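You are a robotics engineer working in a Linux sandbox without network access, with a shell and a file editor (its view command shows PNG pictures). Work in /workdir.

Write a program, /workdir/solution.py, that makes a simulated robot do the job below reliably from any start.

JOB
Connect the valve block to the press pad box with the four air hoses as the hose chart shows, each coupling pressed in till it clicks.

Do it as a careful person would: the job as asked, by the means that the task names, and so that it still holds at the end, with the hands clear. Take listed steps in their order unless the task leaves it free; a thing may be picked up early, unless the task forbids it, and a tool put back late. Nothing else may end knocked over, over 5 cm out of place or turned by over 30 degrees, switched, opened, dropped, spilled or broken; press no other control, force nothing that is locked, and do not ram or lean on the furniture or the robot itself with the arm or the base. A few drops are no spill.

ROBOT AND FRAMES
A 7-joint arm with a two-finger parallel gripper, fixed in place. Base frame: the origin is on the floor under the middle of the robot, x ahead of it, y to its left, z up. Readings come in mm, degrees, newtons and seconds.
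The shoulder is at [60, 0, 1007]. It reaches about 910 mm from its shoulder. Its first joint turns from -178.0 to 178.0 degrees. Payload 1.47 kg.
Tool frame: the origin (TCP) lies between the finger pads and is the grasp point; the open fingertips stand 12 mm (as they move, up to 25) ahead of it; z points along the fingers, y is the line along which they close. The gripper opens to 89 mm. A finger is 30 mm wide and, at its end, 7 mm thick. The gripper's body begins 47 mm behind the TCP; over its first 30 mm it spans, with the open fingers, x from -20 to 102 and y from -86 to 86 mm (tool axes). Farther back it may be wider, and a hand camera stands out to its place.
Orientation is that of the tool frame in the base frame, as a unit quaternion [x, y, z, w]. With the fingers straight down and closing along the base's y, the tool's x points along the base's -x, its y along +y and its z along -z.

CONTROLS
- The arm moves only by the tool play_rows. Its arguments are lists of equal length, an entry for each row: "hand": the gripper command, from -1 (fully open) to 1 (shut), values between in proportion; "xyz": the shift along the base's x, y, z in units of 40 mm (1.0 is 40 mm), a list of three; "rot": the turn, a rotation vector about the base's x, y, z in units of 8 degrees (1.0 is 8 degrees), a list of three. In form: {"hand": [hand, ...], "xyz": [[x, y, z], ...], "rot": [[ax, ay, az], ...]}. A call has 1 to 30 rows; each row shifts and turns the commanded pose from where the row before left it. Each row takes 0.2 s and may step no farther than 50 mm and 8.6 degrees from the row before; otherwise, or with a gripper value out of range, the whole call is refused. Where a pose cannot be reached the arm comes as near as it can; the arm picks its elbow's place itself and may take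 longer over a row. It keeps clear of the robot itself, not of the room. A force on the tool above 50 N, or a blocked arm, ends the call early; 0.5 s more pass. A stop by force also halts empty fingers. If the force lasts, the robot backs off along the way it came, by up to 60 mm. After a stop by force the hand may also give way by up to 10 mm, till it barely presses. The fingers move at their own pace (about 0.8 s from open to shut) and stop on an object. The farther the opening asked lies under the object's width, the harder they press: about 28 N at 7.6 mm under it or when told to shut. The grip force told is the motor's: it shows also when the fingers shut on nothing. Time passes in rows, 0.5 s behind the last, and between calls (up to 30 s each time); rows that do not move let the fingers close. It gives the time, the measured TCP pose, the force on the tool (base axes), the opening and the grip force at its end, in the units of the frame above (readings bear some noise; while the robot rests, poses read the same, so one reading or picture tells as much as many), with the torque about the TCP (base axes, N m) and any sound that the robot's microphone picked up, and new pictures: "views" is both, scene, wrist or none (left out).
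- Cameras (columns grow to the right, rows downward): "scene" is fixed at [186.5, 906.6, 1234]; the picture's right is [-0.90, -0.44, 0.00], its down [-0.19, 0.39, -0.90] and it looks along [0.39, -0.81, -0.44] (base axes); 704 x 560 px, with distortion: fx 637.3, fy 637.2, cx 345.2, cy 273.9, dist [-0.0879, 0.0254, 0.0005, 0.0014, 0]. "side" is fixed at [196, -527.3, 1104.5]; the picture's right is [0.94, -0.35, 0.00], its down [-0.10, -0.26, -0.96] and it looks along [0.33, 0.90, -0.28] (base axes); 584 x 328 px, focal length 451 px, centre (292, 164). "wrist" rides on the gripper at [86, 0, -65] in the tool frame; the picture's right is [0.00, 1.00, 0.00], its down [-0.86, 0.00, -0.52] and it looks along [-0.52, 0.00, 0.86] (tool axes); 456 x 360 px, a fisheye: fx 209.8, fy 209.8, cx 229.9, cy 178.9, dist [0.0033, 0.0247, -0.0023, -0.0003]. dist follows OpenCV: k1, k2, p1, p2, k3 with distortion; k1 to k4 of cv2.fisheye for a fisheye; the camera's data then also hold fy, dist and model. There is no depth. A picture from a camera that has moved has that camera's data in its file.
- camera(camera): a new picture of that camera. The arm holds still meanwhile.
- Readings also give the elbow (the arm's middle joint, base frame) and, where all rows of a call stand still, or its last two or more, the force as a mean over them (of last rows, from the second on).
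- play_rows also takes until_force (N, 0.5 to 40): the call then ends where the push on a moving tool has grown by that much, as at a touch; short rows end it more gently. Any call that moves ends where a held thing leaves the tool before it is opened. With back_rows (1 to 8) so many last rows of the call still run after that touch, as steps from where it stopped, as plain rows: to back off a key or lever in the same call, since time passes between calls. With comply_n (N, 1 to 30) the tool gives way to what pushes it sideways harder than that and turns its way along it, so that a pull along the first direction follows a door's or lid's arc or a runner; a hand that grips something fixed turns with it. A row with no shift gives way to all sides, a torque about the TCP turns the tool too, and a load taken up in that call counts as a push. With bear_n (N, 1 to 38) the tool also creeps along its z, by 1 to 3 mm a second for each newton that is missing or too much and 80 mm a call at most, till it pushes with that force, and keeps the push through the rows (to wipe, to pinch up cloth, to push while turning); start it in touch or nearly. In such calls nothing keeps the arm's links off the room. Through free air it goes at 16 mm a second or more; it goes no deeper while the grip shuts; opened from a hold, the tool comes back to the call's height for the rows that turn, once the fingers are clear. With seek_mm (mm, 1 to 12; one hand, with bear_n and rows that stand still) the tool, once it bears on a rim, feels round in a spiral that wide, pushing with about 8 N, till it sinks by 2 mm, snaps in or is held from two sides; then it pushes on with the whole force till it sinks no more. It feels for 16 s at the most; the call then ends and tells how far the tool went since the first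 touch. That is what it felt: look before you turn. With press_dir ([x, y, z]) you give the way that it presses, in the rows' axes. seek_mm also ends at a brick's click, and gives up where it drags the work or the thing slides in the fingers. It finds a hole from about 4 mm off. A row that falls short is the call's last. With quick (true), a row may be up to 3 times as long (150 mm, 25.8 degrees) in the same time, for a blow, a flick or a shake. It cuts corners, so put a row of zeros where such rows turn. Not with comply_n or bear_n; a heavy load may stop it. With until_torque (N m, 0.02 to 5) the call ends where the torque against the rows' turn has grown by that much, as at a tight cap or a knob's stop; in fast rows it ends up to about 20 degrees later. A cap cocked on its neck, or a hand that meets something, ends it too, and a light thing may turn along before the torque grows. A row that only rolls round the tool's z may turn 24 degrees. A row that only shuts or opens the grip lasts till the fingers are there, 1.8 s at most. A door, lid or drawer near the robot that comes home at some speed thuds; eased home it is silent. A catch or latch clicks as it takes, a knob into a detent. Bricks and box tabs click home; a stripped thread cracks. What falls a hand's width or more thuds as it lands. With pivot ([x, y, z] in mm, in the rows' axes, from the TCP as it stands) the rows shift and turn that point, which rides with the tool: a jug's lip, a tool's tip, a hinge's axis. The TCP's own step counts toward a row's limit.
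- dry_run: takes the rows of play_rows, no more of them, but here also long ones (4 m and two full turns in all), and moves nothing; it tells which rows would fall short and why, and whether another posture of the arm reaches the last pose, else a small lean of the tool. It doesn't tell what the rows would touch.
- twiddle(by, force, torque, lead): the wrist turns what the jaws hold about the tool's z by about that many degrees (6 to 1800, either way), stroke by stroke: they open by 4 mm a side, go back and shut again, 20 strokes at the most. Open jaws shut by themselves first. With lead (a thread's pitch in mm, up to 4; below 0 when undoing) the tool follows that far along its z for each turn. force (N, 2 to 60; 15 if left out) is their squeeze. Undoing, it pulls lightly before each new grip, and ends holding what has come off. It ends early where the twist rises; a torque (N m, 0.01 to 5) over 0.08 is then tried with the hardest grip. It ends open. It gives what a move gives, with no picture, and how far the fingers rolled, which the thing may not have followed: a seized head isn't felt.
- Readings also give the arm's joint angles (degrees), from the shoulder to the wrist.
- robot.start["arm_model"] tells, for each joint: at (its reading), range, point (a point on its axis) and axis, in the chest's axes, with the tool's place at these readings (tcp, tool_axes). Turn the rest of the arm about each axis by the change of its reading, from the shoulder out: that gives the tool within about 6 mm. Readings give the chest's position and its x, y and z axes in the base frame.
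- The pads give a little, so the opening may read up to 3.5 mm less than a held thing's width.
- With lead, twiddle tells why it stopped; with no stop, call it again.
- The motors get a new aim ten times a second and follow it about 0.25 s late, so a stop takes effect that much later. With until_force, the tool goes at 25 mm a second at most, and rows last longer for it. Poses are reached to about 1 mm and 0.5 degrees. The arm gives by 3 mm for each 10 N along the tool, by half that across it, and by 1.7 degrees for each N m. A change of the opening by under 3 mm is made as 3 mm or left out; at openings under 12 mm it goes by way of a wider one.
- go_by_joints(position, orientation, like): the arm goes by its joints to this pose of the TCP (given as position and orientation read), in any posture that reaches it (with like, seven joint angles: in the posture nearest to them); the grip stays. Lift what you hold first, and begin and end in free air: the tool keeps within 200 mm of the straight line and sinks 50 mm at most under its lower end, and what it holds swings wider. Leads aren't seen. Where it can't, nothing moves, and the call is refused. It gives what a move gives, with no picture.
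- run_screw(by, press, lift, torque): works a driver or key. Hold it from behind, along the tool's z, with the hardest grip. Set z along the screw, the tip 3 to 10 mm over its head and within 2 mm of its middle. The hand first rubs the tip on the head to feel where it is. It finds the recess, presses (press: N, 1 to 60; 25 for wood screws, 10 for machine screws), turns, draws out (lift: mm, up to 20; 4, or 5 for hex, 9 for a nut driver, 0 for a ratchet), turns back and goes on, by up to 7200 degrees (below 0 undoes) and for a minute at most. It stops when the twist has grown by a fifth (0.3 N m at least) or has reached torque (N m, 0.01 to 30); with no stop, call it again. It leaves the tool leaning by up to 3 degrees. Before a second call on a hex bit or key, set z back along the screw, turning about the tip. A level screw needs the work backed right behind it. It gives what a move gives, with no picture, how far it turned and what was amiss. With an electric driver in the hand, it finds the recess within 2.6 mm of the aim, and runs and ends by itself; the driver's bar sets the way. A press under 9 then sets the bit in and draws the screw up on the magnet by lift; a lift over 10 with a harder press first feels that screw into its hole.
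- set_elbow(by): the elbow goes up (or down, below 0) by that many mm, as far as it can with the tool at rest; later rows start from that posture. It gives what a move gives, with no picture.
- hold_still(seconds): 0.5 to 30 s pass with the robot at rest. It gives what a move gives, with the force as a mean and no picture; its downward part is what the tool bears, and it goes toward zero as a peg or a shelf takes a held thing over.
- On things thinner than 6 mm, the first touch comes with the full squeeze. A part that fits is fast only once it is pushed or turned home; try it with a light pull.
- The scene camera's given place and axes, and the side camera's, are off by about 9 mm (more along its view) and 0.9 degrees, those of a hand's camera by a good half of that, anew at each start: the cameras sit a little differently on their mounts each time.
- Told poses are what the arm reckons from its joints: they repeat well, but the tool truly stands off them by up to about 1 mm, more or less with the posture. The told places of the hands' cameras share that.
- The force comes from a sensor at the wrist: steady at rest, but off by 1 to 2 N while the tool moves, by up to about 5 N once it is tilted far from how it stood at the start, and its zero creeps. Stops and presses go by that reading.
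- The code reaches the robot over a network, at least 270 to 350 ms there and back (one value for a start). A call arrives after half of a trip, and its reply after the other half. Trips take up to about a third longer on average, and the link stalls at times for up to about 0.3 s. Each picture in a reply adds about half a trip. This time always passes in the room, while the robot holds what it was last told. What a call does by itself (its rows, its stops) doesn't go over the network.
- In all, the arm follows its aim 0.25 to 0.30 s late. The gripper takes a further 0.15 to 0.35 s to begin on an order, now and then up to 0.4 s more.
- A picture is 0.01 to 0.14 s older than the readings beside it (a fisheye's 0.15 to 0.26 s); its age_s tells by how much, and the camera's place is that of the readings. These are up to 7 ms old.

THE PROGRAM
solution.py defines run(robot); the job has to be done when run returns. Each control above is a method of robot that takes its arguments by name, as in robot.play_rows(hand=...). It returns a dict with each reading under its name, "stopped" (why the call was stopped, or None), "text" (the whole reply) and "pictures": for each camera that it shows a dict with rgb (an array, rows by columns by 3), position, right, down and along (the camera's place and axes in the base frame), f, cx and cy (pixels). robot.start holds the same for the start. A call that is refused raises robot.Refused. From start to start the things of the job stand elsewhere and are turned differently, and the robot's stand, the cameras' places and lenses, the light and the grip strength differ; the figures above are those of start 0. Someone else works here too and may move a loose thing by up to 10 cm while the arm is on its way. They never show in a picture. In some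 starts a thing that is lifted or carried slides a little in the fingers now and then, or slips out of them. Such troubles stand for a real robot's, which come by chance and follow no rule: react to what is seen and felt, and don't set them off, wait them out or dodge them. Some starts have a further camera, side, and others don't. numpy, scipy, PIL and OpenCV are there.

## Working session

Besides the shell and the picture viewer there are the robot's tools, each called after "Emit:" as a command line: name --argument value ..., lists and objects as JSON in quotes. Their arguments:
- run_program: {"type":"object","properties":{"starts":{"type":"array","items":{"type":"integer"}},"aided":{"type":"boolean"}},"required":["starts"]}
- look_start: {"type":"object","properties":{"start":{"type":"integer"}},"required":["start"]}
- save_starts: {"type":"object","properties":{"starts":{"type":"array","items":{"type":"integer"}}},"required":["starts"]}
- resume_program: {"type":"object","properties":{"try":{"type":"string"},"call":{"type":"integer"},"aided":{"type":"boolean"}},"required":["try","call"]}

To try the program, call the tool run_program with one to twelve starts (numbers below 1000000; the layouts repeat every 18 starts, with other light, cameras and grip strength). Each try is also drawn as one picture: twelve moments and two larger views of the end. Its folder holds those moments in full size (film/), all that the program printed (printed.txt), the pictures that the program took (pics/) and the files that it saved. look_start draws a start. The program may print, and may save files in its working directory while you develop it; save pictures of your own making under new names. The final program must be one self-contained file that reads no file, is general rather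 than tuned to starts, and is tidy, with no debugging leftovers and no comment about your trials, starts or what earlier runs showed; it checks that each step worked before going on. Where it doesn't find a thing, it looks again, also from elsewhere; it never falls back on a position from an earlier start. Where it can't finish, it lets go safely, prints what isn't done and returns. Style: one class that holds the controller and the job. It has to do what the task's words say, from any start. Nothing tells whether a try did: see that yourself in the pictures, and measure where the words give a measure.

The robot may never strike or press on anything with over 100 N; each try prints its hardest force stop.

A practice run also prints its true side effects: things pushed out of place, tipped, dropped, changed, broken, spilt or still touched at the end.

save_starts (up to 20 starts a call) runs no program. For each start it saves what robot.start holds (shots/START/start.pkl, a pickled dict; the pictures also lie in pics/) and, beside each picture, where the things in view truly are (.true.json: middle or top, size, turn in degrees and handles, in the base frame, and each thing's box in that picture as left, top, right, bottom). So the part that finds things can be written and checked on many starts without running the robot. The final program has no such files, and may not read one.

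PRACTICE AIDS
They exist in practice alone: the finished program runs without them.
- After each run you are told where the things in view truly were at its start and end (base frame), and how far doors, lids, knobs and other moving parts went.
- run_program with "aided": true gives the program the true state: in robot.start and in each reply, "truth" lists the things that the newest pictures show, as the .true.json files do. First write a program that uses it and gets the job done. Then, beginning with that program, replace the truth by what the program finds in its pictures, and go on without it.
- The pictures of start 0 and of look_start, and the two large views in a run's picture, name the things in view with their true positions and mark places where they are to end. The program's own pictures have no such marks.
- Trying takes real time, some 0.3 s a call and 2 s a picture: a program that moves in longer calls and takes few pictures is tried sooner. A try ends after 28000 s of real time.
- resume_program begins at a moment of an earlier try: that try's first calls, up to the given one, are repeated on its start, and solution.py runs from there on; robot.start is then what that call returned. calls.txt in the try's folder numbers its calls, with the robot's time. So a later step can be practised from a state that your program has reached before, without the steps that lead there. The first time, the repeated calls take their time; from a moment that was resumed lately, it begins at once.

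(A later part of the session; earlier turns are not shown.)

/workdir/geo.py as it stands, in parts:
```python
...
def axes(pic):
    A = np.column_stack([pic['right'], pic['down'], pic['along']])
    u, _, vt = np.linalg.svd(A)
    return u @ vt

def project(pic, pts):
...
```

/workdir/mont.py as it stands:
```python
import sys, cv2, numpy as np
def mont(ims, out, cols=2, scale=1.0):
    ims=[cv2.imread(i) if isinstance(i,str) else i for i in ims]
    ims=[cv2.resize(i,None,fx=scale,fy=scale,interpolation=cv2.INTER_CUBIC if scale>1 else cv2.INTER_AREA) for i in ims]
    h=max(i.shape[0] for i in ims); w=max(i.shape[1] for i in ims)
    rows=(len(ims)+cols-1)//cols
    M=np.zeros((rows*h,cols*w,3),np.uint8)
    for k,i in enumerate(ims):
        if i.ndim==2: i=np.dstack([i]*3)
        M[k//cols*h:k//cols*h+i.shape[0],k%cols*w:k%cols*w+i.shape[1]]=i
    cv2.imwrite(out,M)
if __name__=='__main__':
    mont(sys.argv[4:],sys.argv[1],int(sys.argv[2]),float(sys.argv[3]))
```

```bash
cd /workdir; cat > t2.py <<'EOF'
import pickle,time
from geo import *
from mont import mont
from scipy import ndimage as ndi
ims=[]
for i in range(18):
    s=pickle.load(open(f'shots/{i}/start.pkl','rb'))
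    pic=s['pictures']['wrist']
    if i<4: print({k:v for k,v in pic.items() if k in('cx','cy','dist','f','fy')})
    R=Rot.from_quat(s['orientation']).as_matrix()
    print(i,(R.T@(pic['position']-s['position'])).round(1), Rot.from_matrix(R.T@axes(pic)).as_rotvec(degrees=True).round(2), pic['rgb'][345:355,200:260].mean((0,1)).round(), pic['rgb'][345:355,200:260].std((0,1)).round(1))
    ims.append(pic['rgb'][...,::-1])
mont(ims[:16],'v/a.png',4)
EOF
python3 t2.py
```

```text
{'f': 209.8, 'cx': 229.9, 'cy': 178.9, 'fy': 209.8, 'dist': array([ 0.0033,  0.0247, -0.0023, -0.0003])}
0 [ 85.4   0.2 -63.7] [-24.51 -24.42  87.59] [189. 165. 132.] [42.3 49.6 45.9]
{'f': 209.8, 'cx': 229.9, 'cy': 178.9, 'fy': 209.8, 'dist': array([ 0.0033,  0.0247, -0.0023, -0.0003])}
1 [ 85.7  -0.2 -63.5] [-24.4  -24.47  87.5 ] [134. 119. 120.] [7.8 8.  8. ]
{'f': 209.8, 'cx': 229.9, 'cy': 178.9, 'fy': 209.8, 'dist': array([ 0.0033,  0.0247, -0.0023, -0.0003])}
2 [ 85.7  -0.2 -63.8] [-24.44 -24.41  87.69] [128. 121. 112.] [34.4 36.3 34.3]
{'f': 209.8, 'cx': 229.9, 'cy': 178.9, 'fy': 209.8, 'dist': array([ 0.0033,  0.0247, -0.0023, -0.0003])}
3 [ 85.5  -0.  -63.5] [-24.3  -24.43  87.65] [143. 134. 125.] [5.  5.7 5.8]
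4 [ 86.5  -0.1 -62.9] [-24.51 -24.42  87.62] [155. 144. 119.] [3.2 2.8 2. ]
5 [ 85.8  -0.1 -63.5] [-24.55 -24.38  87.57] [155. 147. 142.] [8.7 8.3 7.4]
6 [ 85.6  -0.2 -63.6] [-24.34 -24.4   87.53] [136. 136. 138.] [ 9.1  9.7 10.2]
7 [ 85.5   0.  -63.6] [-24.33 -24.37  87.64] [132. 136. 141.] [1.3 1.3 1.2]
8 [ 86.    0.  -63.5] [-24.52 -24.52  87.63] [38. 31. 23.] [13.1 10.7  9.9]
9 [ 85.7   0.1 -63.4] [-24.43 -24.43  87.55] [159. 128. 121.] [2.7 2.4 2.4]
10 [ 85.8  -0.3 -63.4] [-24.43 -24.28  87.48] [125. 113. 101.] [8.3 9.5 9.6]
11 [ 85.5  -0.  -63.7] [-24.37 -24.38  87.6 ] [114. 115. 109.] [ 9.4 10.1  9.5]
12 [ 85.5   0.2 -63.4] [-24.5  -24.45  87.55] [149. 131. 122.] [2.6 2.3 2.6]
13 [ 85.8   0.  -63.8] [-24.33 -24.47  87.62] [114. 109. 109.] [4.8 4.8 4.3]
14 [ 85.5   0.  -63.8] [-24.37 -24.33  87.47] [201. 208. 199.] [43.6 44.7 43.1]
15 [ 85.6   0.2 -63.8] [-24.51 -24.37  87.73] [180. 163. 135.] [30.5 30.3 28.6]
16 [ 85.6   0.1 -63.5] [-24.46 -24.39  87.6 ] [147. 129. 116.] [26.  25.4 23.5]
17 [ 85.5  -0.4 -63.5] [-24.41 -24.52  87.5 ] [89. 77. 65.] [38.7 36.5 35.4]
```

View /workdir/v/a.png

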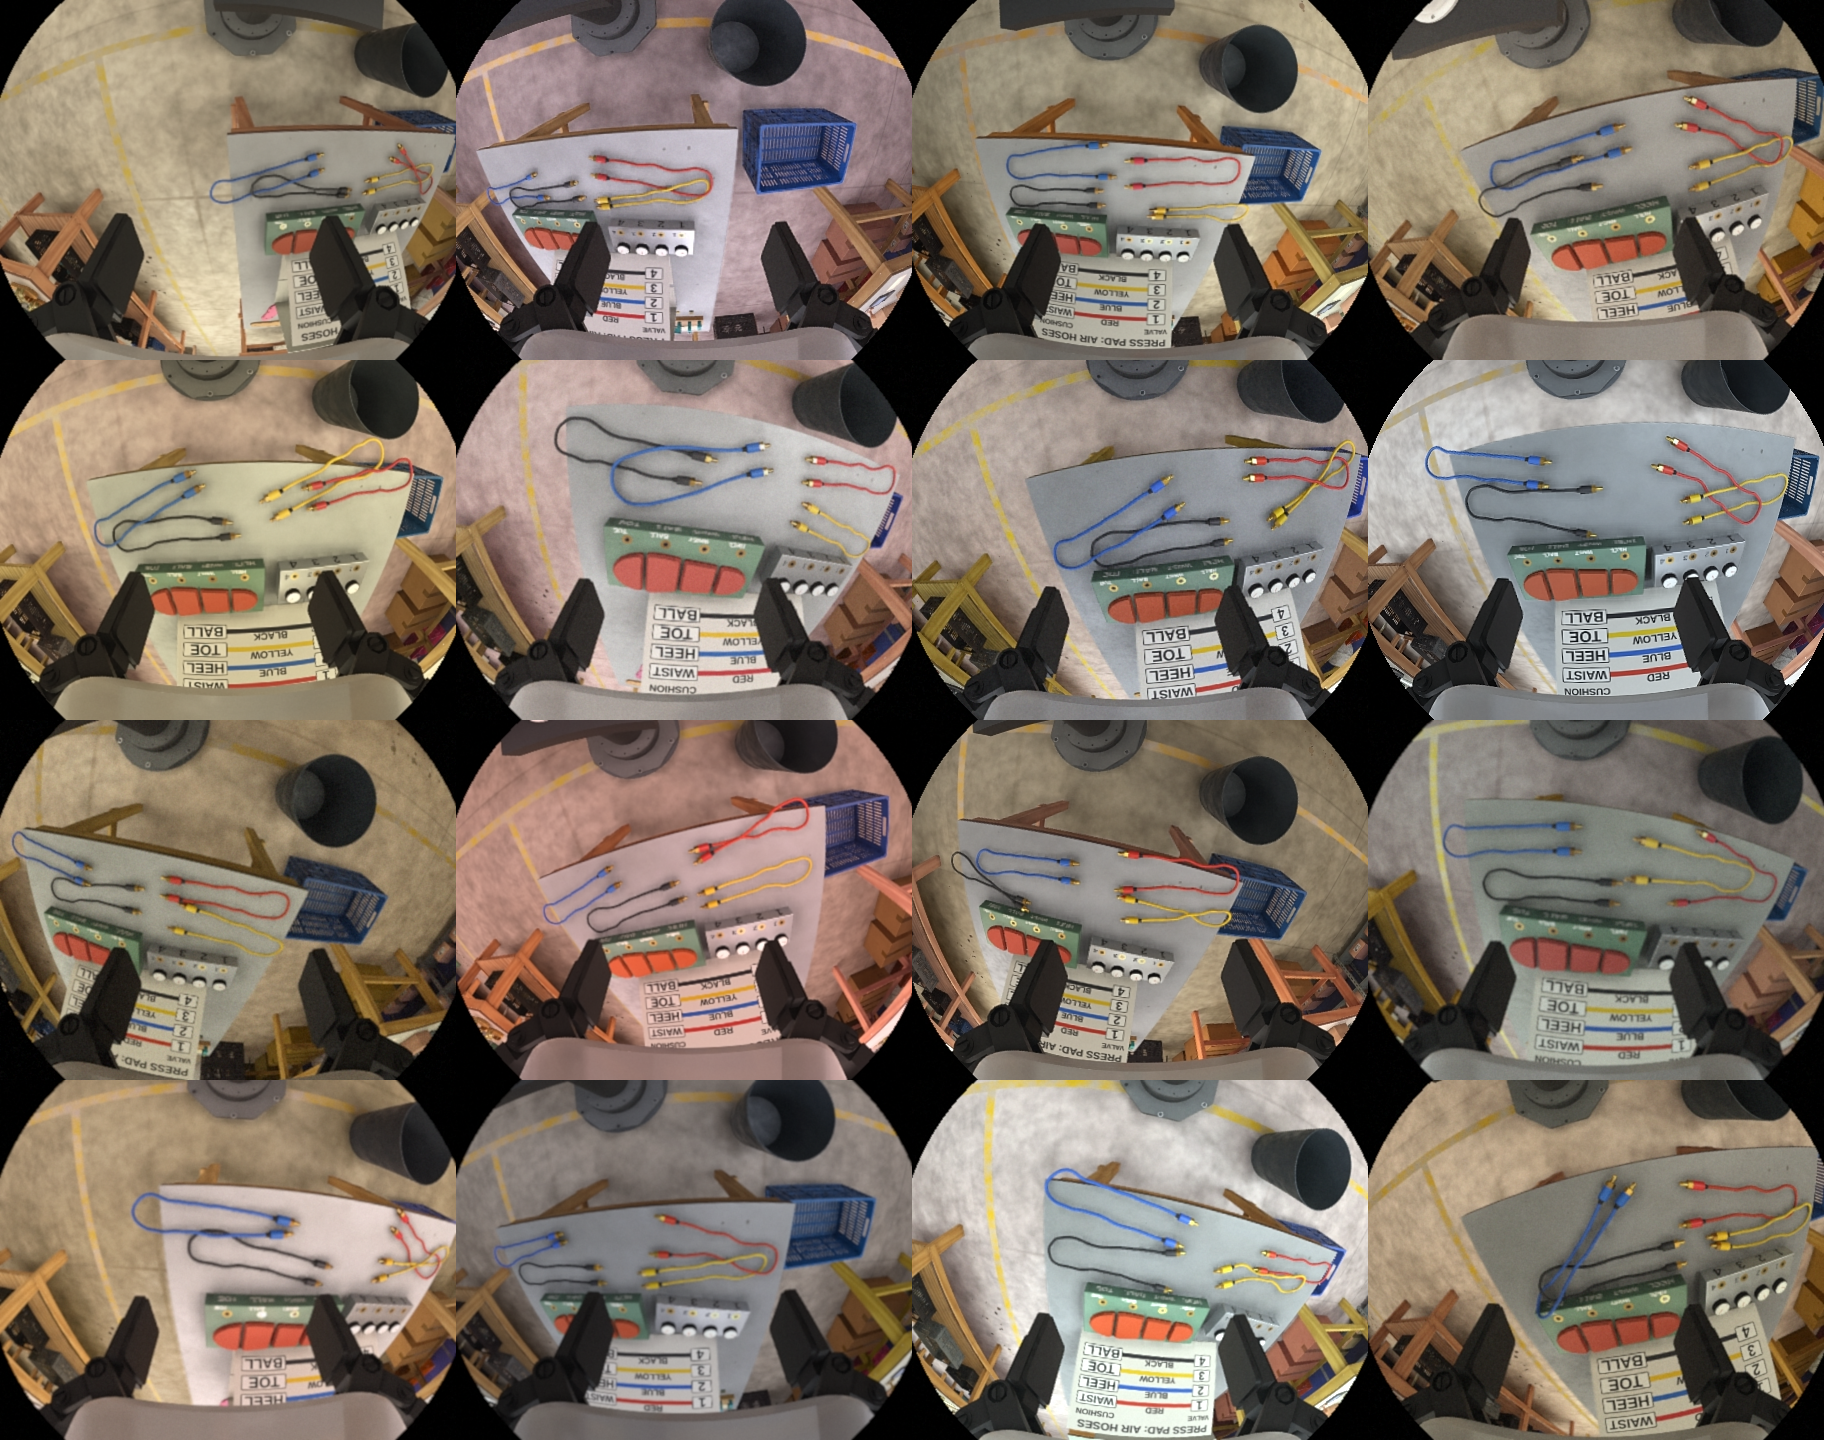

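```bash
cd /workdir; cat > t2.py <<'EOF'
import pickle,time
from geo import *
from mont import mont
from scipy import ndimage as ndi
np.set_printoptions(precision=2,suppress=True,linewidth=200)
def rings(pic,z):
    X,Y=np.meshgrid(np.arange(400,850,1.),np.arange(-400,800,1.),indexing='ij')
    uv=project(pic,np.stack([X,Y,np.full(X.shape,z)],-1)).astype(np.float32)
    im=cv2.remap(pic['rgb'].astype(np.float32),uv[...,0],uv[...,1],cv2.INTER_CUBIC)
    lum=im.mean(-1); f=np.dstack([lum*0.6,im[...,0]-im[...,2],im[...,0]-im[...,1]])
    r=np.hypot(*np.mgrid[-13:14,-13:14])
    ks=[(r<2.5),(r>5)&(r<8),(r>10.5)&(r<13)]
    m=[cv2.filter2D(f,-1,(k/k.sum()).astype(np.float32)) for k in ks]
    v=[cv2.filter2D((f*f).sum(-1),-1,(k/k.sum()).astype(np.float32))-(a*a).sum(-1) for k,a in zip(ks,m)]
    c1=(m[1]-m[0])[...,0]+(m[1]-m[0])[...,1]*0.5
    c2=(m[1]-m[2])[...,1]+np.maximum((m[1]-m[2])[...,0],0)*0.5
    sc=np.sqrt(np.maximum(c1,0)*np.maximum(c2,0))/np.sqrt(v[1]+0.3*v[2]+16)
    pk=(sc==ndi.maximum_filter(sc,15))&(sc>0.8)
    return np.c_[X[pk],Y[pk],sc[pk]],im,sc
ims=[]
for i in range(18):
    s=pickle.load(open(f'shots/{i}/start.pkl','rb'))
    pic=s['pictures']['wrist']
    t=time.time();c,im,sc=rings(pic,768)
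    c=c[np.argsort(-c[:,2])]
    print(i,round(time.time()-t,2),len(c),c[:12,2])
    im=np.clip(im[...,::-1],0,255).astype(np.uint8).copy()
    for x,y,q in c: cv2.putText(im,'%.1f'%q,(int(y+400),int(x-400)-10),0,0.6,(255,0,255),2)
    ims.append(im)
mont(ims,'v/a.png',3,0.5)
EOF
python3 t2.py
```

```text
0 0.32 7 [2.73 2.41 2.27 2.07 1.77 1.71 1.15]
1 0.26 25 [3.9  3.62 3.62 3.53 2.92 2.83 2.74 2.28 1.15 1.09 0.99 0.94]
2 0.25 19 [3.77 3.71 3.34 3.33 3.25 3.17 2.96 1.02 0.96 0.94 0.88 0.88]
3 0.25 14 [4.7  4.51 3.92 3.9  3.45 3.09 3.07 1.   0.92 0.89 0.84 0.82]
4 0.25 12 [4.68 4.46 4.18 3.7  3.66 2.91 1.5  1.06 0.96 0.91 0.9  0.9 ]
5 0.25 10 [5.38 5.13 5.11 4.79 3.65 3.04 3.01 2.49 0.96 0.8 ]
6 0.25 16 [6.14 5.09 4.26 4.06 3.8  3.69 3.58 3.08 1.08 0.99 0.91 0.91]
7 0.25 19 [5.88 5.08 5.07 4.87 4.7  4.68 4.49 4.14 1.72 1.42 1.04 0.96]
8 0.26 8 [2.87 2.85 2.85 2.75 2.74 2.67 2.66 2.33]
9 0.25 10 [4.27 3.81 3.61 3.48 3.38 3.1  2.92 1.86 0.91 0.87]
10 0.26 18 [4.89 4.55 4.17 4.05 3.67 3.43 3.09 2.5  1.27 1.   0.97 0.95]
11 0.25 7 [4.29 3.52 3.08 2.93 2.66 2.11 2.07]
12 0.25 6 [3.64 2.49 2.31 1.98 1.94 1.81]
13 0.26 8 [2.85 2.82 2.53 2.07 2.04 1.62 1.35 0.83]
14 0.26 7 [4.04 3.59 3.2  2.78 2.58 2.27 0.83]
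15 0.26 12 [4.24 4.1  3.7  3.47 3.47 3.22 3.11 2.83 0.89 0.84 0.83 0.81]
16 0.26 10 [3.89 3.49 3.43 3.33 3.19 3.05 2.96 1.15 0.82 0.81]
17 0.27 16 [3.87 3.86 3.82 2.88 2.7  2.49 2.05 2.02 1.78 1.05 1.03 1.02]
```

View /workdir/v/a.png

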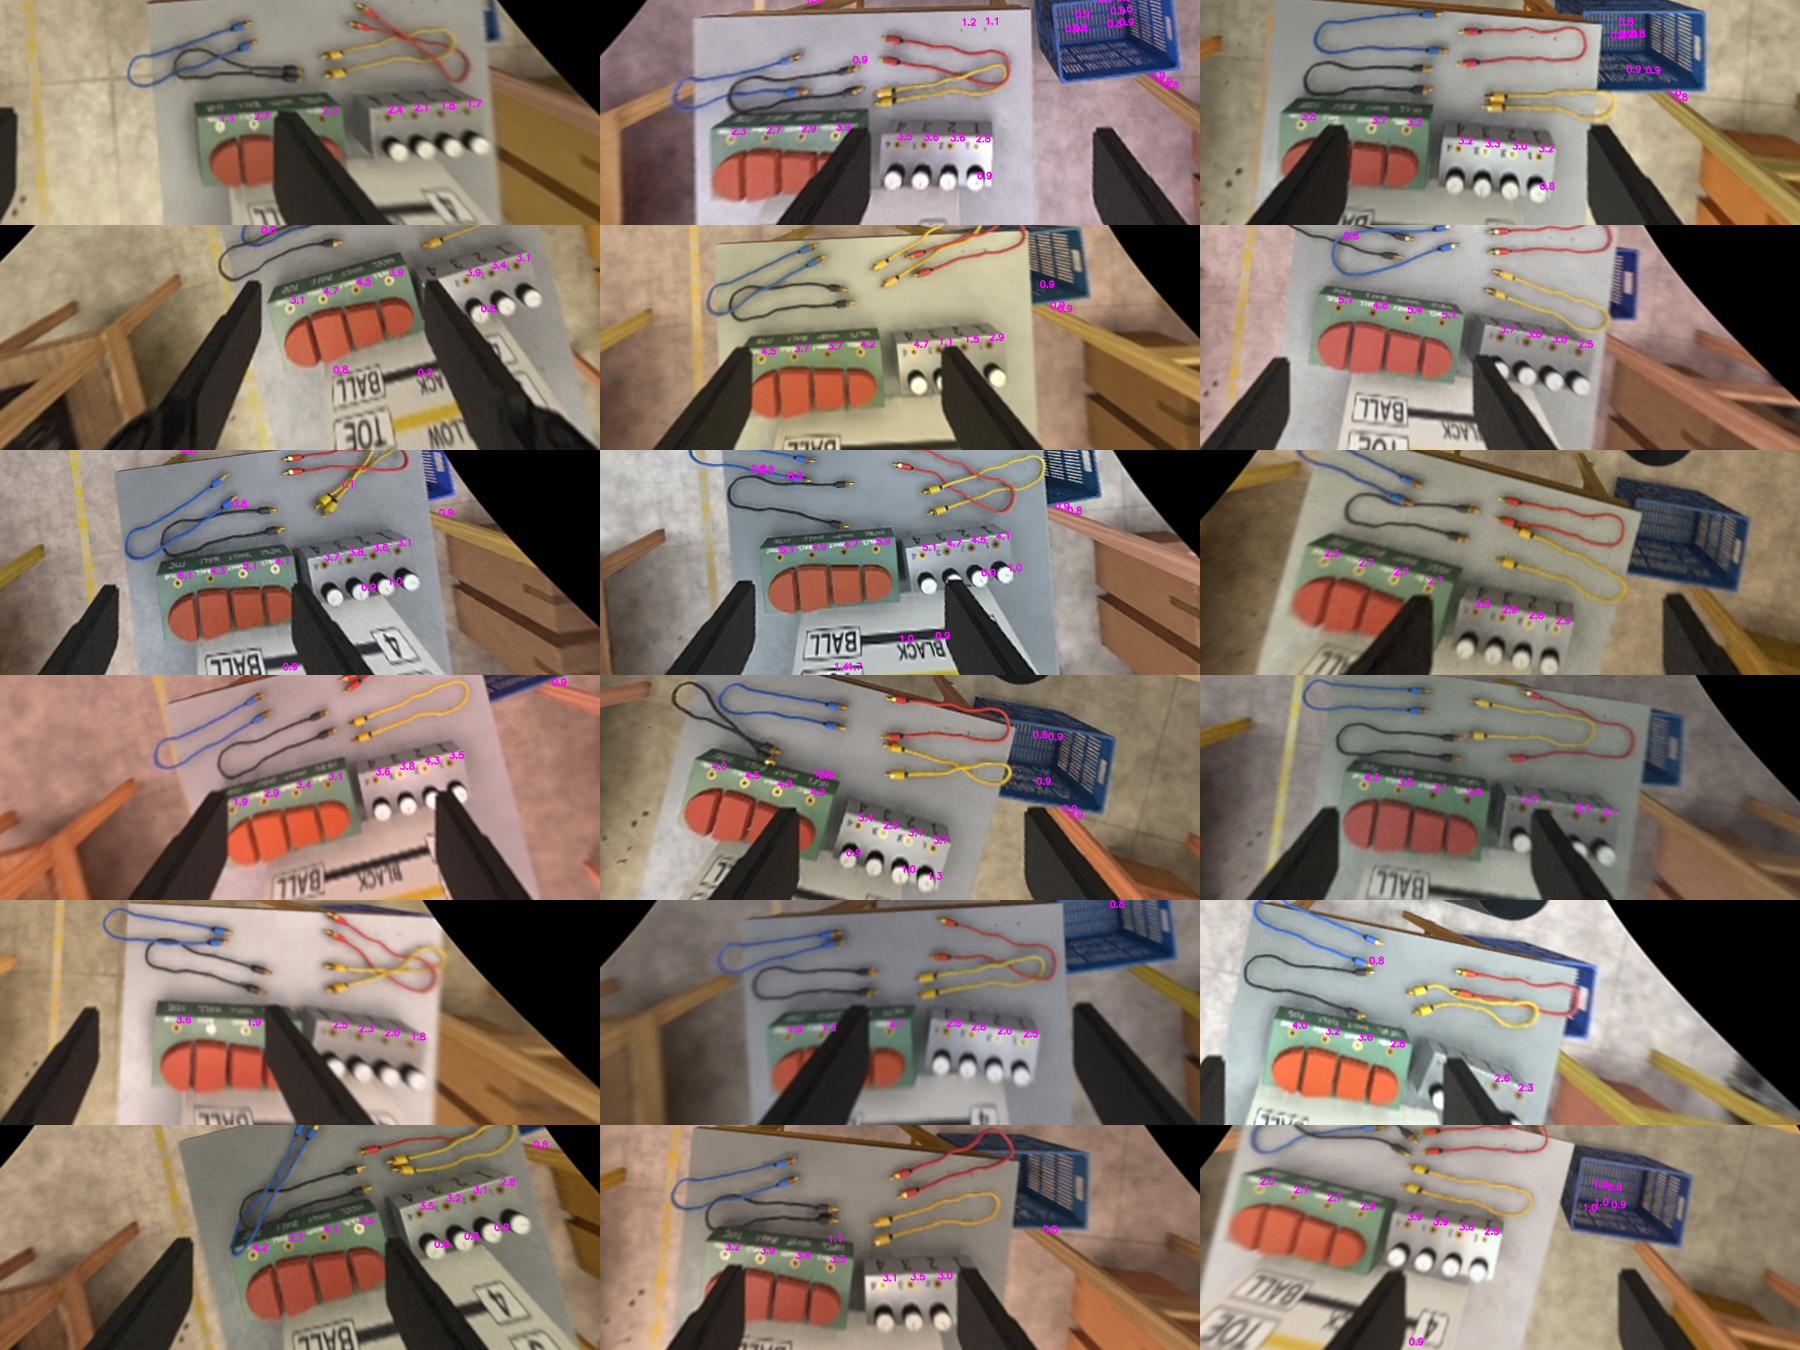

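```bash
cd /workdir; mkdir -p src; cat > src/00_head.py <<'EOF'
"""Connects the valve block to the press pad box with the four air hoses of the hose chart."""
import itertools

import cv2
import numpy as np
from scipy import ndimage
from scipy.optimize import least_squares
from scipy.spatial.transform import Rotation

UP = np.array([0.0, 0.0, 1.0])

# The hose chart, and the ports' labels from left to right as one faces the boxes.
CHART = {"red": ("1", "WAIST"), "blue": ("2", "HEEL"), "yellow": ("3", "TOE"), "black": ("4", "BALL")}
VALVES = ("1", "2", "3", "4")
CUSHIONS = ("HEEL", "WAIST", "BALL", "TOE")

# Nominal sizes in mm. The scale of the parts at hand is measured from the ports' pitch.
VALVE_PITCH, CUSHION_PITCH = 52.0, 66.0
BENCH_SEARCH_HEIGHT = 768.0


def unit(v):
    v = np.asarray(v, float)
    return v / np.linalg.norm(v, axis=-1, keepdims=True)


def level(heading):
    """The level unit vector at this heading (degrees)."""
    return np.array([np.cos(np.radians(heading)), np.sin(np.radians(heading)), 0.0])


def heading_of(v):
    return np.degrees(np.arctan2(v[1], v[0]))


def tool_frame(heading, lean):
    """Tool axes with the camera's side toward the heading and the fingers leaning that way from straight down."""
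    c, s = np.cos(np.radians(lean)), np.sin(np.radians(lean))
    x, z = c * level(heading) + s * UP, s * level(heading) - c * UP
    return np.column_stack([x, np.cross(z, x), z])


class HoseJob:
    def __init__(self, robot):
        self.robot = robot
        self.arm = {key: np.array(value, float) for key, value in robot.start["arm_model"].items()}
        self.chest = np.array(robot.start["chest position"])
        self.hand = -1.0
        self.mount_error = np.zeros(6)
        self.ports = {}
        self.read(robot.start)

EOF
cat > src/10_arm.py <<'EOF'
    # ------------------------------------------------------------------ kinematics

    def forward(self, joints):
        """Tool places, tool axes, joint points and joint axes for an array of postures."""
        turn, shift = np.tile(np.eye(3), (len(joints), 1, 1)), np.tile(self.chest, (len(joints), 1))
        points, axes = [], []
        for i, (point, axis) in enumerate(zip(self.arm["point"], unit(self.arm["axis"]))):
            points.append(turn @ point + shift)
            axes.append(turn @ axis)
            turn = turn @ Rotation.from_rotvec(np.radians(joints[:, i:i + 1] - self.arm["at"][i]) * axis).as_matrix()
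            shift = points[-1] - turn @ point
        return turn @ self.arm["tcp"] + shift, turn @ self.arm["tool_axes"].T, np.stack(points, 1), np.stack(axes, 1)

    def strain(self, joints):
        """How awkward postures are: near the joints' stops, or with the elbow swung far aside."""
        room = np.minimum(joints - self.arm["range"][:, 0], self.arm["range"][:, 1] - joints)
        twist = joints[..., [2, 4, 6]] / np.array([90.0, 220.0, 220.0])
        return 3 * (np.clip(1 - room / 45, 0, None) ** 2).sum(-1) + (twist ** 2).sum(-1)

    def inverse(self, place, axes, joints, rounds=40, ease=0.15):
        """Postures near the given ones that reach the pose, and by how many mm each misses it."""
        joints = np.array(joints, float).reshape(-1, 7)
        for left in range(rounds, 0, -1):
            at, frame, points, pivots = self.forward(joints)
            miss = np.c_[(place - at) / 300, Rotation.from_matrix(axes @ frame.transpose(0, 2, 1)).as_rotvec()]
            rows = np.concatenate([np.cross(pivots, at[:, None] - points) / 300, pivots], 2)
            jacobian = rows.transpose(0, 2, 1)
            step = (rows @ np.linalg.solve(jacobian @ rows + 1e-3 * np.eye(6), miss[..., None]))[..., 0]
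            if ease and left > 4:
                slope = self.strain(joints[:, None] + np.eye(7)) - self.strain(joints[:, None] - np.eye(7))
                free = np.linalg.svd(jacobian)[2][:, -1]
                step -= free * np.clip(7 * (free * slope).sum(1, keepdims=True), -ease, ease)
            step *= np.minimum(1, 0.5 / (np.abs(step).max(1, keepdims=True) + 1e-9))
            joints = np.clip(joints + np.degrees(step), self.arm["range"][:, 0] + 2, self.arm["range"][:, 1] - 2)
        return joints, 300 * np.linalg.norm(miss, axis=1)

    def postures(self, place, axes):
        """The distinct postures that reach a pose, the easiest first."""
        azimuth = heading_of(place - self.chest - self.arm["point"][0])
        seeds = [[azimuth - 0.6 * elbow, 45, elbow, 100, *wrist] for elbow, *wrist
                 in itertools.product((-50, 0, 50), (-90, 0, 90), (-30, 60), (-110, 0, 110))]
        joints, miss = self.inverse(place, axes, seeds)
        found = []
        for posture in sorted(joints[miss < 1], key=self.strain):
            if all(np.abs(posture - other).max() > 30 for other in found):
                found.append(posture)
        return np.array(found).reshape(-1, 7)

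    # ------------------------------------------------------------------ motion

    def read(self, reply):
        self.reply = reply
        self.place = np.array(reply["position"], float)
        self.axes = Rotation.from_quat(reply["orientation"]).as_matrix()
        self.joints = np.array(reply["joint angles"], float)
        self.force = np.array(reply["force"], float)
        self.gap = reply["finger_gap"]
        return reply

    def settle(self, seconds=0.5):
        return self.read(self.robot.hold_still(seconds=seconds))

    def glide(self, place, axes=None, step=30.0, **options):
        """Moves the tool along a straight line, by so many mm a row."""
        shift = np.asarray(place, float) - self.place
        turn = np.zeros(3) if axes is None else Rotation.from_matrix(axes @ self.axes.T).as_rotvec(degrees=True)
        count = int(np.ceil(max(1, np.linalg.norm(shift) / step, np.linalg.norm(turn) / 7)))
        for done in range(0, count, 30):
            rows = min(30, count - done)
            reply = self.read(self.robot.play_rows(hand=[self.hand] * rows, xyz=[list(shift / count / 40)] * rows,
                                                   rot=[list(turn / count / 8)] * rows, **options))
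            if reply["stopped"]:
                break
        return reply

    def hop(self, joints):
        """Goes by the joints to this posture."""
        place, axes, _, _ = self.forward(joints[None])
        return self.read(self.robot.go_by_joints(position=place[0].tolist(), like=joints.tolist(),
                                                 orientation=Rotation.from_matrix(axes[0]).as_quat().tolist()))

    def travel(self, place, axes):
        options = self.postures(place, axes)
        if not len(options):
            return False
        goal = min(options, key=lambda q: self.strain(q) + np.abs(q - self.joints).max() / 200)
        self.hop(goal)
        return True

EOF
cat > src/20_cam.py <<'EOF'
    # ------------------------------------------------------------------ the hand camera

    def look(self):
        """A picture of the hand camera, taken at rest."""
        self.settle()
        view = dict(self.robot.camera(camera="wrist")["pictures"]["wrist"])
        told = np.column_stack([view["right"], view["down"], view["along"]])
        view.update(told=Rotation.from_matrix(told).as_matrix(), place=self.place, axes=self.axes, gap=self.gap)
        return view

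    def camera_pose(self, view):
        """The camera's place and axes, corrected for how it sits on its mount."""
        turn = Rotation.from_rotvec(self.mount_error[3:], degrees=True).as_matrix()
        return view["position"] + view["told"] @ self.mount_error[:3], view["told"] @ turn

    def project(self, view, points):
        """Where points of the base frame show in a picture (column, row)."""
        eye, axes = self.camera_pose(view)
        local = (points - eye) @ axes
        radius = np.hypot(local[..., 0], local[..., 1]) + 1e-9
        angle = np.minimum(np.arctan2(radius, local[..., 2]), 1.6)
        bent = angle * np.polyval(np.r_[view["dist"][::-1], 1.0], angle ** 2) / radius
        return local[..., :2] * bent[..., None] * [view["f"], view["fy"]] + [view["cx"], view["cy"]]

    def sample(self, view, image, points, blend=cv2.INTER_LINEAR):
        """The values of an image of this view at a 2D array of points."""
        return cv2.remap(image, self.project(view, points).astype(np.float32), None, blend)

    def view_pose(self, target, heading, lean, distance):
        """The tool pose from which the camera sees the target just clear of the fingers."""
        axes = tool_frame(heading, lean)
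        return target - axes @ (np.array([86.0, 0.0, -64.0]) + distance * unit([-0.33, 0.0, 0.94])), axes

EOF
cat > src/30_ports.py <<'EOF'
    # ------------------------------------------------------------------ ports

    def ring_scores(self, view, centre, reach, pitch=1.0):
        """A level grid round the centre, and how much each point looks like a brass ring with a dark hole."""
        offsets = np.meshgrid(*[np.arange(-r, r + pitch, pitch) for r in reach], 0.0, indexing="ij")
        grid = centre + np.stack(offsets, -1)[:, :, 0]
        red, green, blue = cv2.split(self.sample(view, view["rgb"].astype(np.float32), grid, cv2.INTER_CUBIC))
        tone = np.dstack([(red + green + blue) * 0.2, red - blue, red - green])
        span = int(13 / pitch)
        radius = pitch * np.hypot(*np.mgrid[-span:span + 1, -span:span + 1])
        zones = [(zone / zone.sum()).astype(np.float32)
                 for zone in (radius < 2.5, abs(radius - 6.5) < 1.5, abs(radius - 11.75) < 1.25)]
        hole, ring, ground = [cv2.filter2D(tone, -1, zone) for zone in zones]
        ring_spread, ground_spread = [cv2.filter2D((tone ** 2).sum(-1), -1, zone) - (mean ** 2).sum(-1)
                                      for zone, mean in zip(zones[1:], (ring, ground))]
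        inner = (ring - hole)[..., 0] + 0.5 * (ring - hole)[..., 1]
        outer = np.maximum((ring - ground)[..., 1], 0) + 0.5 * np.maximum((ring - ground)[..., 0], 0)
        return grid, np.sqrt(np.maximum(inner, 0) * outer / (ring_spread + 0.3 * ground_spread + 16))

    def ring_centre(self, view, guess, reach):
        """The pixel of the middle of the ring near the guess, or None if no ring shows there."""
        grid, scores = self.ring_scores(view, guess, (reach + 13, reach + 13))
        grid, scores = grid[13:-13, 13:-13], scores[13:-13, 13:-13]
        if scores.max() < 1.8:
            return None
        rough = grid[np.unravel_index(scores.argmax(), scores.shape)]
        offsets = np.dstack([*np.mgrid[-11:11.1:0.5, -11:11.1:0.5], np.zeros((45, 45))])
        inside = np.linalg.norm(offsets, axis=-1) < 11
        colours = self.sample(view, view["rgb"].astype(np.float32), rough + offsets, cv2.INTER_CUBIC)[inside]

        def misfit(x):
            radius = np.linalg.norm(offsets[inside][:, :2] - x[:2], axis=1)
            zones = np.c_[np.ones_like(radius), np.tanh((radius[:, None] - x[2:4]) / x[4])]
            return (zones @ np.linalg.lstsq(zones, colours, rcond=None)[0] - colours).ravel()

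        fit = least_squares(misfit, [0.0, 0.0, 3.7, 9.0, 0.8], bounds=([-3, -3, 2, 7, 0.2], [3, 3, 5.5, 11, 3]))
        return self.project(view, rough + [*fit.x[:2], 0.0])

    def port_rows(self, view):
        """The rows of four evenly spaced rings in a picture, labelled by their pitch, from left to right."""
        grid, scores = self.ring_scores(view, np.r_[view["place"][:2] + [60, 0], BENCH_SEARCH_HEIGHT], (260, 520))
        peaks = (scores == ndimage.maximum_filter(scores, 15)) & (scores > 1.2)
        rings, marks = grid[peaks], scores[peaks]
        best = {}
        for left, right in itertools.permutations(rings, 2):
            gaps = np.linalg.norm(np.linspace(left, right, 4)[:, None] - rings, axis=-1)
            if left[1] < right[1] or gaps.min(1).max() > 3.5:
                continue
            for labels, pitch in ((VALVES, VALVE_PITCH), (CUSHIONS, CUSHION_PITCH)):
                mark = marks[gaps.argmin(1)].sum()
                if abs(np.linalg.norm(left - right) / 3 / pitch - 1) < 0.115 and mark > best.get(labels, (7,))[0]:
                    best[labels] = mark, rings[gaps.argmin(1)]
        return {label: ring for labels, (_, row) in best.items() for label, ring in zip(labels, row)}

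    def adjust(self, sightings):
        """Fits the ports' places and the camera's seat on its mount to all sightings of the ports."""
        def misfit(x):
            self.mount_error = x[:6]
            for labels, row in ((VALVES, x[6:15]), (CUSHIONS, x[15:24])):
                self.ports.update({label: np.r_[row[2 * i:2 * i + 2], row[8]] for i, label in enumerate(labels)})
            errors = [self.project(view, self.ports[label]) - pixel for view, label, pixel in sightings]
            return np.r_[np.ravel(errors) / 0.3, x[:3] / 5, x[3:6] / 0.6, (x[6:] - guess[6:]) / 30]

        guess = np.concatenate([self.mount_error] + [
            np.r_[np.ravel([self.ports[label][:2] for label in labels]), self.ports[labels[0]][2]]
            for labels in (VALVES, CUSHIONS)])
        fit = least_squares(misfit, guess, loss="soft_l1", f_scale=2.0)
        return 0.3 * np.linalg.norm(misfit(fit.x)[:2 * len(sightings)].reshape(-1, 2), axis=1)

    def sight_ports(self, view, reach):
        eye, _ = self.camera_pose(view)
        steep = [label for label, port in self.ports.items() if unit(eye - port)[2] > 0.45]
        pixels = [(label, self.ring_centre(view, self.ports[label], reach)) for label in steep]
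        return [(view, label, pixel) for label, pixel in pixels if pixel is not None]

    def survey(self):
        """Finds the eight ports and calibrates the hand camera on them."""
        views = []
        for x, y, heading in ((560, 170, 170), (540, 380, 180), (580, -30, 160), (470, 250, 170), (620, 100, 200)):
            if self.travel(np.array([x, y, 1020.0]), tool_frame(heading, 0)):
                views.append(self.look())
                self.ports = {**self.port_rows(views[-1]), **self.ports}
            if len(self.ports) == 8:
                break
        else:
            raise RuntimeError("the ports of the two boxes were not found")
        sightings = [sighting for view in views for sighting in self.sight_ports(view, 16)]
        facing = heading_of(np.cross(UP, self.ports["1"] - self.ports["TOE"]))
        for labels, turn, lean, distance in ((CUSHIONS, -90, 40, 210), (VALVES, -90, 20, 200), (VALVES, -20, -25, 200),
                                             (CUSHIONS, 20, -25, 200), (CUSHIONS, 90, 20, 200), (VALVES, 90, 40, 210)):
            middle = np.mean([self.ports[label] for label in labels], 0)
            if self.travel(*self.view_pose(middle, facing + turn, lean, distance)):
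                views.append(self.look())
                sightings += self.sight_ports(views[-1], 18)
                errors = self.adjust(sightings)
                print(len(sightings), np.round([np.median(errors), errors.max()], 2), self.mount_error.round(2))
        return views

EOF
cat > dev.py <<'EOF'


import pickle, time, traceback
np.set_printoptions(precision=2, suppress=True, linewidth=200)
class Dev(HoseJob):
    def __init__(self, robot):
        self.log = []
        self.verbose = False
        super().__init__(robot)
    def look(self):
        v = super().look(); self.log.append(v); v['t'] = self.reply['t']; v['joints'] = self.joints
        return v
    def read(self, r):
        super().read(r)
        if self.verbose: self.say()
        return r
    def say(self, tag=''):
        r = self.reply
        known = ('t','position','orientation','force','torque','finger_gap','gripper_force','joint angles','elbow','chest position','chest axes','text','pictures','stopped','truth','arm_model')
        print(tag, 't', r['t'], 'p', r['position'], 'F', r['force'], 'T', r['torque'], 'gap', r['finger_gap'], r['gripper_force'], 'q', np.round(r['joint angles']).astype(int).tolist(), r['stopped'] or '', {k: v for k, v in r.items() if k not in known and not k.startswith('joints allow')} or '')
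    def dump(self):
        st = {k: v for k, v in self.__dict__.items() if k not in ('robot', 'reply')}
        pickle.dump(st, open('log.pkl', 'wb'))
EOF
cat > exp.py <<'EOF'
def run(robot):
    j = Dev(robot)
    j.verbose = True
    try:
        j.survey()
        print(j.ports)
    finally:
        j.dump()
EOF
cat src/*.py dev.py exp.py > solution.py
```

```text
(no output)
```

Emit:
run_program --starts '[4]'

```text
start 4: the program ran to its end; ended at 29 s after 18 calls; force stops 0; side effects: none; picture: runs/004_start4/film.png
truly, at the start (base frame, mm): red air hose middle [452.0, 394.0, 729.0]; red coupling middle [476.0, 247.0, 732.0], turned -50.0 degrees; red coupling middle [516.0, 264.0, 732.0], turned 21.0 degrees; blue air hose middle [539.0, -113.0, 730.0]; blue coupling middle [460.0, 9.0, 732.0], turned 21.0 degrees; blue coupling middle [489.0, 26.0, 732.0], turned 6.0 degrees; yellow air hose middle [443.0, 304.0, 726.0]; yellow coupling middle [499.0, 168.0, 732.0], turned -145.0 degrees; yellow coupling middle [537.0, 190.0, 731.0], turned -149.0 degrees; black air hose middle [578.0, -63.0, 727.0]; black coupling middle [550.0, 73.0, 732.0], turned -10.0 degrees; black coupling middle [584.0, 89.0, 732.0], turned 177.0 degrees; press pad box middle [720.0, 25.0, 749.0], turned -86.0 degrees; valve block middle [689.0, 311.0, 750.0], turned -85.0 degrees
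truly, at the end (base frame, mm): red air hose middle [452.0, 394.0, 729.0]; red coupling middle [476.0, 247.0, 732.0], turned -50.0 degrees; red coupling middle [516.0, 264.0, 732.0], turned 21.0 degrees; blue air hose middle [539.0, -113.0, 730.0]; blue coupling middle [460.0, 9.0, 732.0], turned 21.0 degrees; blue coupling middle [489.0, 26.0, 732.0], turned 6.0 degrees; yellow air hose middle [443.0, 304.0, 726.0]; yellow coupling middle [499.0, 168.0, 732.0], turned -145.0 degrees; yellow coupling middle [537.0, 190.0, 731.0], turned -149.0 degrees; black air hose middle [578.0, -63.0, 727.0]; black coupling middle [550.0, 73.0, 732.0], turned -10.0 degrees; black coupling middle [584.0, 89.0, 732.0], turned 177.0 degrees; press pad box middle [720.0, 25.0, 749.0], turned -86.0 degrees; hose chart middle [896.0, 171.0, 859.0], turned -88.0 degrees; valve block middle [689.0, 311.0, 750.0], turned -85.0 degrees
 t 3.1 p [560.6, 169.7, 1020.0] F [-0.2, -0.1, 0.2] T [0.02, -0.03, 0.0] gap 88.7 0.0 q [-17, 13, 40, 96, -9, 75, -145]  
 t 4.4 p [560.2, 169.8, 1020.0] F [-0.2, 0.0, 0.0] T [0.0, -0.04, 0.0] gap 88.7 0.0 q [-17, 13, 40, 96, -9, 75, -145]  {'mean force': [-0.18, 0.03, 0.11]}
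 t 7.2 p [668.2, -73.9, 859.7] F [-0.7, -0.9, 0.4] T [0.05, -0.07, -0.07] gap 88.7 0.1 q [-26, 47, 10, 71, 30, 80, -122]  
 t 8.5 p [668.3, -73.8, 860.0] F [-0.2, -0.6, 0.8] T [-0.01, -0.03, -0.02] gap 88.7 0.1 q [-26, 47, 10, 71, 30, 80, -122]  {'mean force': [-0.27, -0.52, 0.79]}
13 [0.02 0.13] [-1.28  5.39  0.35 -0.01  0.43 -0.09]
 t 10.9 p [661.3, 248.0, 873.5] F [-0.1, -0.6, 0.5] T [0.05, -0.02, 0.0] gap 88.7 0.0 q [9, 37, 10, 83, 16, 56, -85]  
 t 12.2 p [661.1, 248.4, 873.7] F [-0.4, -0.3, 0.4] T [0.02, -0.06, -0.02] gap 88.7 0.1 q [9, 37, 10, 83, 16, 56, -85]  {'mean force': [-0.32, -0.29, 0.38]}
18 [0.04 0.12] [-0.94  5.51  1.15 -0.02  0.41  0.11]
 t 14.9 p [625.5, 319.7, 883.4] F [0.1, 0.6, 0.9] T [-0.05, 0.07, -0.04] gap 88.7 0.2 q [31, 29, 4, 97, -33, 42, -107]  
 t 16.2 p [625.6, 319.8, 883.4] F [-0.1, 0.5, 1.0] T [-0.04, 0.05, -0.03] gap 88.7 0.0 q [31, 30, 4, 97, -33, 42, -107]  {'mean force': [0.05, 0.4, 0.94]}
23 [0.07 0.2 ] [-0.59  6.63  1.93  0.17  0.32  0.12]
 t 19.9 p [639.8, 8.4, 883.6] F [-0.4, 0.1, 1.2] T [-0.04, 0.01, -0.02] gap 88.7 0.1 q [16, 39, -36, 84, -132, -50, -61]  
 t 21.2 p [639.9, 8.4, 883.4] F [-0.1, 0.2, 1.2] T [-0.06, 0.06, -0.02] gap 88.7 0.0 q [16, 39, -36, 84, -132, -50, -61]  {'mean force': [-0.16, 0.12, 1.06]}
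28 [0.07 0.26] [-1.13  7.16  1.72  0.27  0.36  0.12]
 t 26.7 p [667.7, 83.3, 872.1] F [-0.1, 0.2, -0.4] T [-0.04, -0.01, 0.01] gap 88.7 0.0 q [21, 36, -9, 84, -16, 65, 108]  
 t 28.0 p [667.9, 83.1, 872.4] F [0.3, 0.5, -0.1] T [-0.07, 0.04, -0.02] gap 88.7 0.1 q [21, 36, -9, 84, -16, 65, 108]  {'mean force': [0.25, 0.39, -0.12]}
33 [0.09 0.23] [-0.98  7.02  2.07  0.26  0.36  0.13]
{'1': array([652.1 , 386.72, 762.28]), '2': array([656.72, 334.68, 762.28]), '3': array([661.29, 283.01, 762.28]), '4': array([665.74, 231.45, 762.28]), 'HEEL': array([665.09, 122.91, 762.28]), 'WAIST': array([669.57,  55.72, 762.28]), 'BALL': array([674.07, -11.35, 762.28]), 'TOE': array([678.55, -78.53, 762.28])}
```

```bash
cd /workdir; cat > s4.py <<'EOF'
def s4(j):
    j.mount_error = np.array([-0.98, 7.02, 2.07, 0.26, 0.36, 0.13])
    A = np.array
    j.ports = {'1': A([652.1 , 386.72, 762.28]), '2': A([656.72, 334.68, 762.28]), '3': A([661.29, 283.01, 762.28]), '4': A([665.74, 231.45, 762.28]), 'HEEL': A([665.09, 122.91, 762.28]), 'WAIST': A([669.57,  55.72, 762.28]), 'BALL': A([674.07, -11.35, 762.28]), 'TOE': A([678.55, -78.53, 762.28])}
def setgrip(j, h):
    j.hand = h
    j.read(j.robot.play_rows(hand=[h]*2, xyz=[[0,0,0]]*2, rot=[[0,0,0]]*2))
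def outside(j):
    j.robot.camera(camera='scene'); j.robot.camera(camera='side')
EOF
cat > exp.py <<'EOF'
def run(robot):
    j = Dev(robot); s4(j)
    j.verbose = True
    try:
        h = 87; a = level(h); c = np.array([584, 89, 731.7])
        R = tool_frame(h, 45)
        corner = c + a * (12.5 - 23.5) - UP * 7.7
        p = corner - R @ [-15, 0, 25]
        j.travel(p + UP * 130, R)
        setgrip(j, 0.2)
        j.glide(p + UP * 40, R); j.look()
        j.glide(p + UP * 8, R); j.look()
        j.glide(p - UP * 12, R, step=2, until_force=4); j.look(); outside(j)
        j.glide(j.place + UP * 1.5); j.settle()
        setgrip(j, 1); j.look()
        j.glide(j.place + UP * 100); j.look(); outside(j)
        R1 = tool_frame(185, -45)
        tip = R.T @ (c + a * 24.5 - p)
        p1 = j.ports['4'] - R1 @ tip
        j.glide((j.place + p1 + UP * 60) / 2, tool_frame(136, 0)); j.look()
        j.glide(p1 + UP * 50, R1); j.look(); outside(j)
        j.glide(p1 + UP * 8, R1); j.look(); outside(j)
    finally:
        j.dump()
EOF
cat src/*.py dev.py s4.py exp.py > solution.py
```

```text
(no output)
```

Emit:
run_program --starts '[4]' --aided true

```text
start 4: the program ran to its end; ended at 41 s after 36 calls; force stops 0; side effects: wj black hose b is still touched; picture: runs/005_start4/film.png
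truly, at the start (base frame, mm): red air hose middle [452.0, 394.0, 729.0]; red coupling middle [476.0, 247.0, 732.0], turned -50.0 degrees; red coupling middle [516.0, 264.0, 732.0], turned 21.0 degrees; blue air hose middle [539.0, -113.0, 730.0]; blue coupling middle [460.0, 9.0, 732.0], turned 21.0 degrees; blue coupling middle [489.0, 26.0, 732.0], turned 6.0 degrees; yellow air hose middle [443.0, 304.0, 726.0]; yellow coupling middle [499.0, 168.0, 732.0], turned -145.0 degrees; yellow coupling middle [537.0, 190.0, 731.0], turned -149.0 degrees; black air hose middle [578.0, -63.0, 727.0]; black coupling middle [550.0, 73.0, 732.0], turned -10.0 degrees; black coupling middle [584.0, 89.0, 732.0], turned 177.0 degrees; press pad box middle [720.0, 25.0, 749.0], turned -86.0 degrees; valve block middle [689.0, 311.0, 750.0], turned -85.0 degrees
truly, at the end (base frame, mm): red air hose middle [452.0, 394.0, 729.0]; red coupling middle [476.0, 247.0, 732.0], turned -50.0 degrees; red coupling middle [516.0, 264.0, 732.0], turned 21.0 degrees; blue air hose middle [540.0, -113.0, 727.0]; blue coupling middle [461.0, 10.0, 732.0], turned 105.0 degrees; blue coupling middle [490.0, 26.0, 732.0], turned 47.0 degrees; yellow air hose middle [443.0, 304.0, 726.0]; yellow coupling middle [499.0, 168.0, 732.0], turned -146.0 degrees; yellow coupling middle [537.0, 190.0, 731.0], turned -149.0 degrees; black air hose middle [710.0, 137.0, 835.0]; black coupling middle [567.0, 137.0, 735.0], turned 68.0 degrees; black coupling middle [668.0, 230.0, 794.0], turned 7.0 degrees; valve block middle [689.0, 311.0, 750.0], turned -85.0 degrees; press pad box middle [720.0, 25.0, 749.0], turned -86.0 degrees; hose chart middle [896.0, 171.0, 859.0], turned -88.0 degrees
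, 54, -136]  
 t 11.2 p [582.8, 70.2, 760.8] F [-0.4, -0.5, 0.8] T [-0.02, -0.04, -0.04] gap 35.4 0.0 q [-14, 36, 7, 111, 54, 54, -136]  {'mean force': [-0.39, -0.46, 0.79]}
 t 13.8 p [584.0, 71.4, 753.4] F [-0.1, -0.7, 1.6] T [-0.04, 0.0, -0.01] gap 35.4 0.0 q [-14, 37, 8, 110, 54, 53, -136] stopped in row 7: the force on the tool changed by as much as was asked; the commanded pose now lies on the row's line, as far along as the tool got {'stopped in row 7': "the force on the tool changed by as much as was asked; the commanded pose now lies on the row's line, as far along as the tool got"}
 t 15.1 p [583.4, 71.1, 753.6] F [-0.2, -0.4, 1.2] T [-0.05, -0.02, -0.02] gap 35.4 0.0 q [-14, 37, 8, 110, 54, 53, -136]  {'mean force': [-0.19, -0.53, 1.39]}
 t 17.5 p [583.4, 71.0, 754.5] F [-0.3, -0.5, 0.8] T [-0.02, -0.03, -0.03] gap 35.4 0.1 q [-14, 37, 8, 110, 54, 53, -136]  
 t 18.8 p [583.4, 71.0, 754.5] F [-0.4, -0.4, 1.0] T [-0.06, -0.04, -0.04] gap 35.4 0.0 q [-14, 37, 8, 110, 54, 53, -136]  {'mean force': [-0.34, -0.47, 0.89]}
 t 20.6 p [583.4, 70.9, 754.6] F [-0.3, -0.6, 1.3] T [-0.03, -0.02, -0.02] gap 16.0 27.5 q [-14, 37, 8, 110, 54, 53, -136]  {'mean force': [-0.38, -0.55, 1.15]}
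 t 21.9 p [583.4, 70.9, 754.6] F [-0.4, -0.7, 1.3] T [-0.01, -0.03, -0.03] gap 16.0 27.3 q [-14, 37, 8, 110, 54, 53, -136]  {'mean force': [-0.33, -0.66, 1.35]}
 t 24.2 p [583.1, 70.7, 855.5] F [-0.4, -0.6, 0.9] T [-0.06, -0.05, -0.04] gap 15.6 27.9 q [-15, 24, 7, 112, 50, 61, -127]  
 t 25.5 p [583.1, 70.7, 855.2] F [-0.4, -0.6, 0.6] T [-0.03, -0.04, -0.03] gap 15.6 28.0 q [-15, 24, 7, 112, 50, 61, -127]  {'mean force': [-0.28, -0.56, 0.5]}
 t 29.8 p [614.4, 150.3, 859.6] F [-0.2, 0.1, -0.3] T [0.01, -0.02, -0.01] gap 15.6 27.1 q [12, 26, 4, 100, -2, 54, -119]  
 t 31.1 p [614.4, 150.0, 859.8] F [-0.2, 0.0, -0.2] T [0.02, -0.02, -0.01] gap 15.6 28.2 q [12, 26, 4, 100, -2, 54, -119]  {'mean force': [-0.16, 0.08, -0.22]}
 t 34.6 p [644.0, 229.7, 854.6] F [0.3, 0.6, 0.9] T [-0.06, 0.19, -0.08] gap 15.6 27.8 q [70, 46, -65, 112, -79, -23, -65]  
 t 35.9 p [645.1, 229.7, 854.9] F [-0.1, 0.7, 1.3] T [-0.07, 0.19, -0.07] gap 15.6 28.1 q [70, 46, -65, 112, -80, -23, -65]  {'mean force': [0.07, 0.58, 1.3]}
 t 38.5 p [645.5, 229.3, 813.6] F [0.4, 0.6, 1.5] T [-0.05, 0.24, -0.05] gap 15.6 27.8 q [72, 56, -67, 114, -63, -29, -74]  
 t 39.8 p [645.4, 229.3, 813.4] F [0.3, 0.7, 1.3] T [-0.07, 0.23, -0.07] gap 15.6 28.1 q [72, 56, -67, 114, -63, -29, -74]  {'mean force': [0.06, 0.6, 1.28]}
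```

```bash
cd /workdir; P=runs/005_start4/pics; ls $P/*.png | xargs -n1 basename | tr '\n' ' '; python3 -c "
import glob,cv2
from mont import mont
w=sorted(glob.glob('$P/*wrist.png')); s=sorted(glob.glob('$P/*scene.png')); d=sorted(glob.glob('$P/*side.png'))
rs=lambda f,k:cv2.resize(cv2.imread(f),None,fx=k,fy=k,interpolation=cv2.INTER_CUBIC)
mont([rs(w[3],1.3),rs(w[7],1.3),rs(w[8],1.3),cv2.imread(s[1])[:468,:590],cv2.imread(s[3])[:468,:590],cv2.imread(s[4])[:468,:590],d[1],d[3],d[4]],'v/a.png',3)
"
```

```text
000_scene.png 000_side.png 000_wrist.png 006_wrist.png 010_wrist.png 013_wrist.png 014_scene.png 015_side.png 021_wrist.png 024_wrist.png 025_scene.png 026_side.png 029_wrist.png 033_wrist.png 034_scene.png 035_side.png 038_wrist.png 039_scene.png 040_side.png 
```

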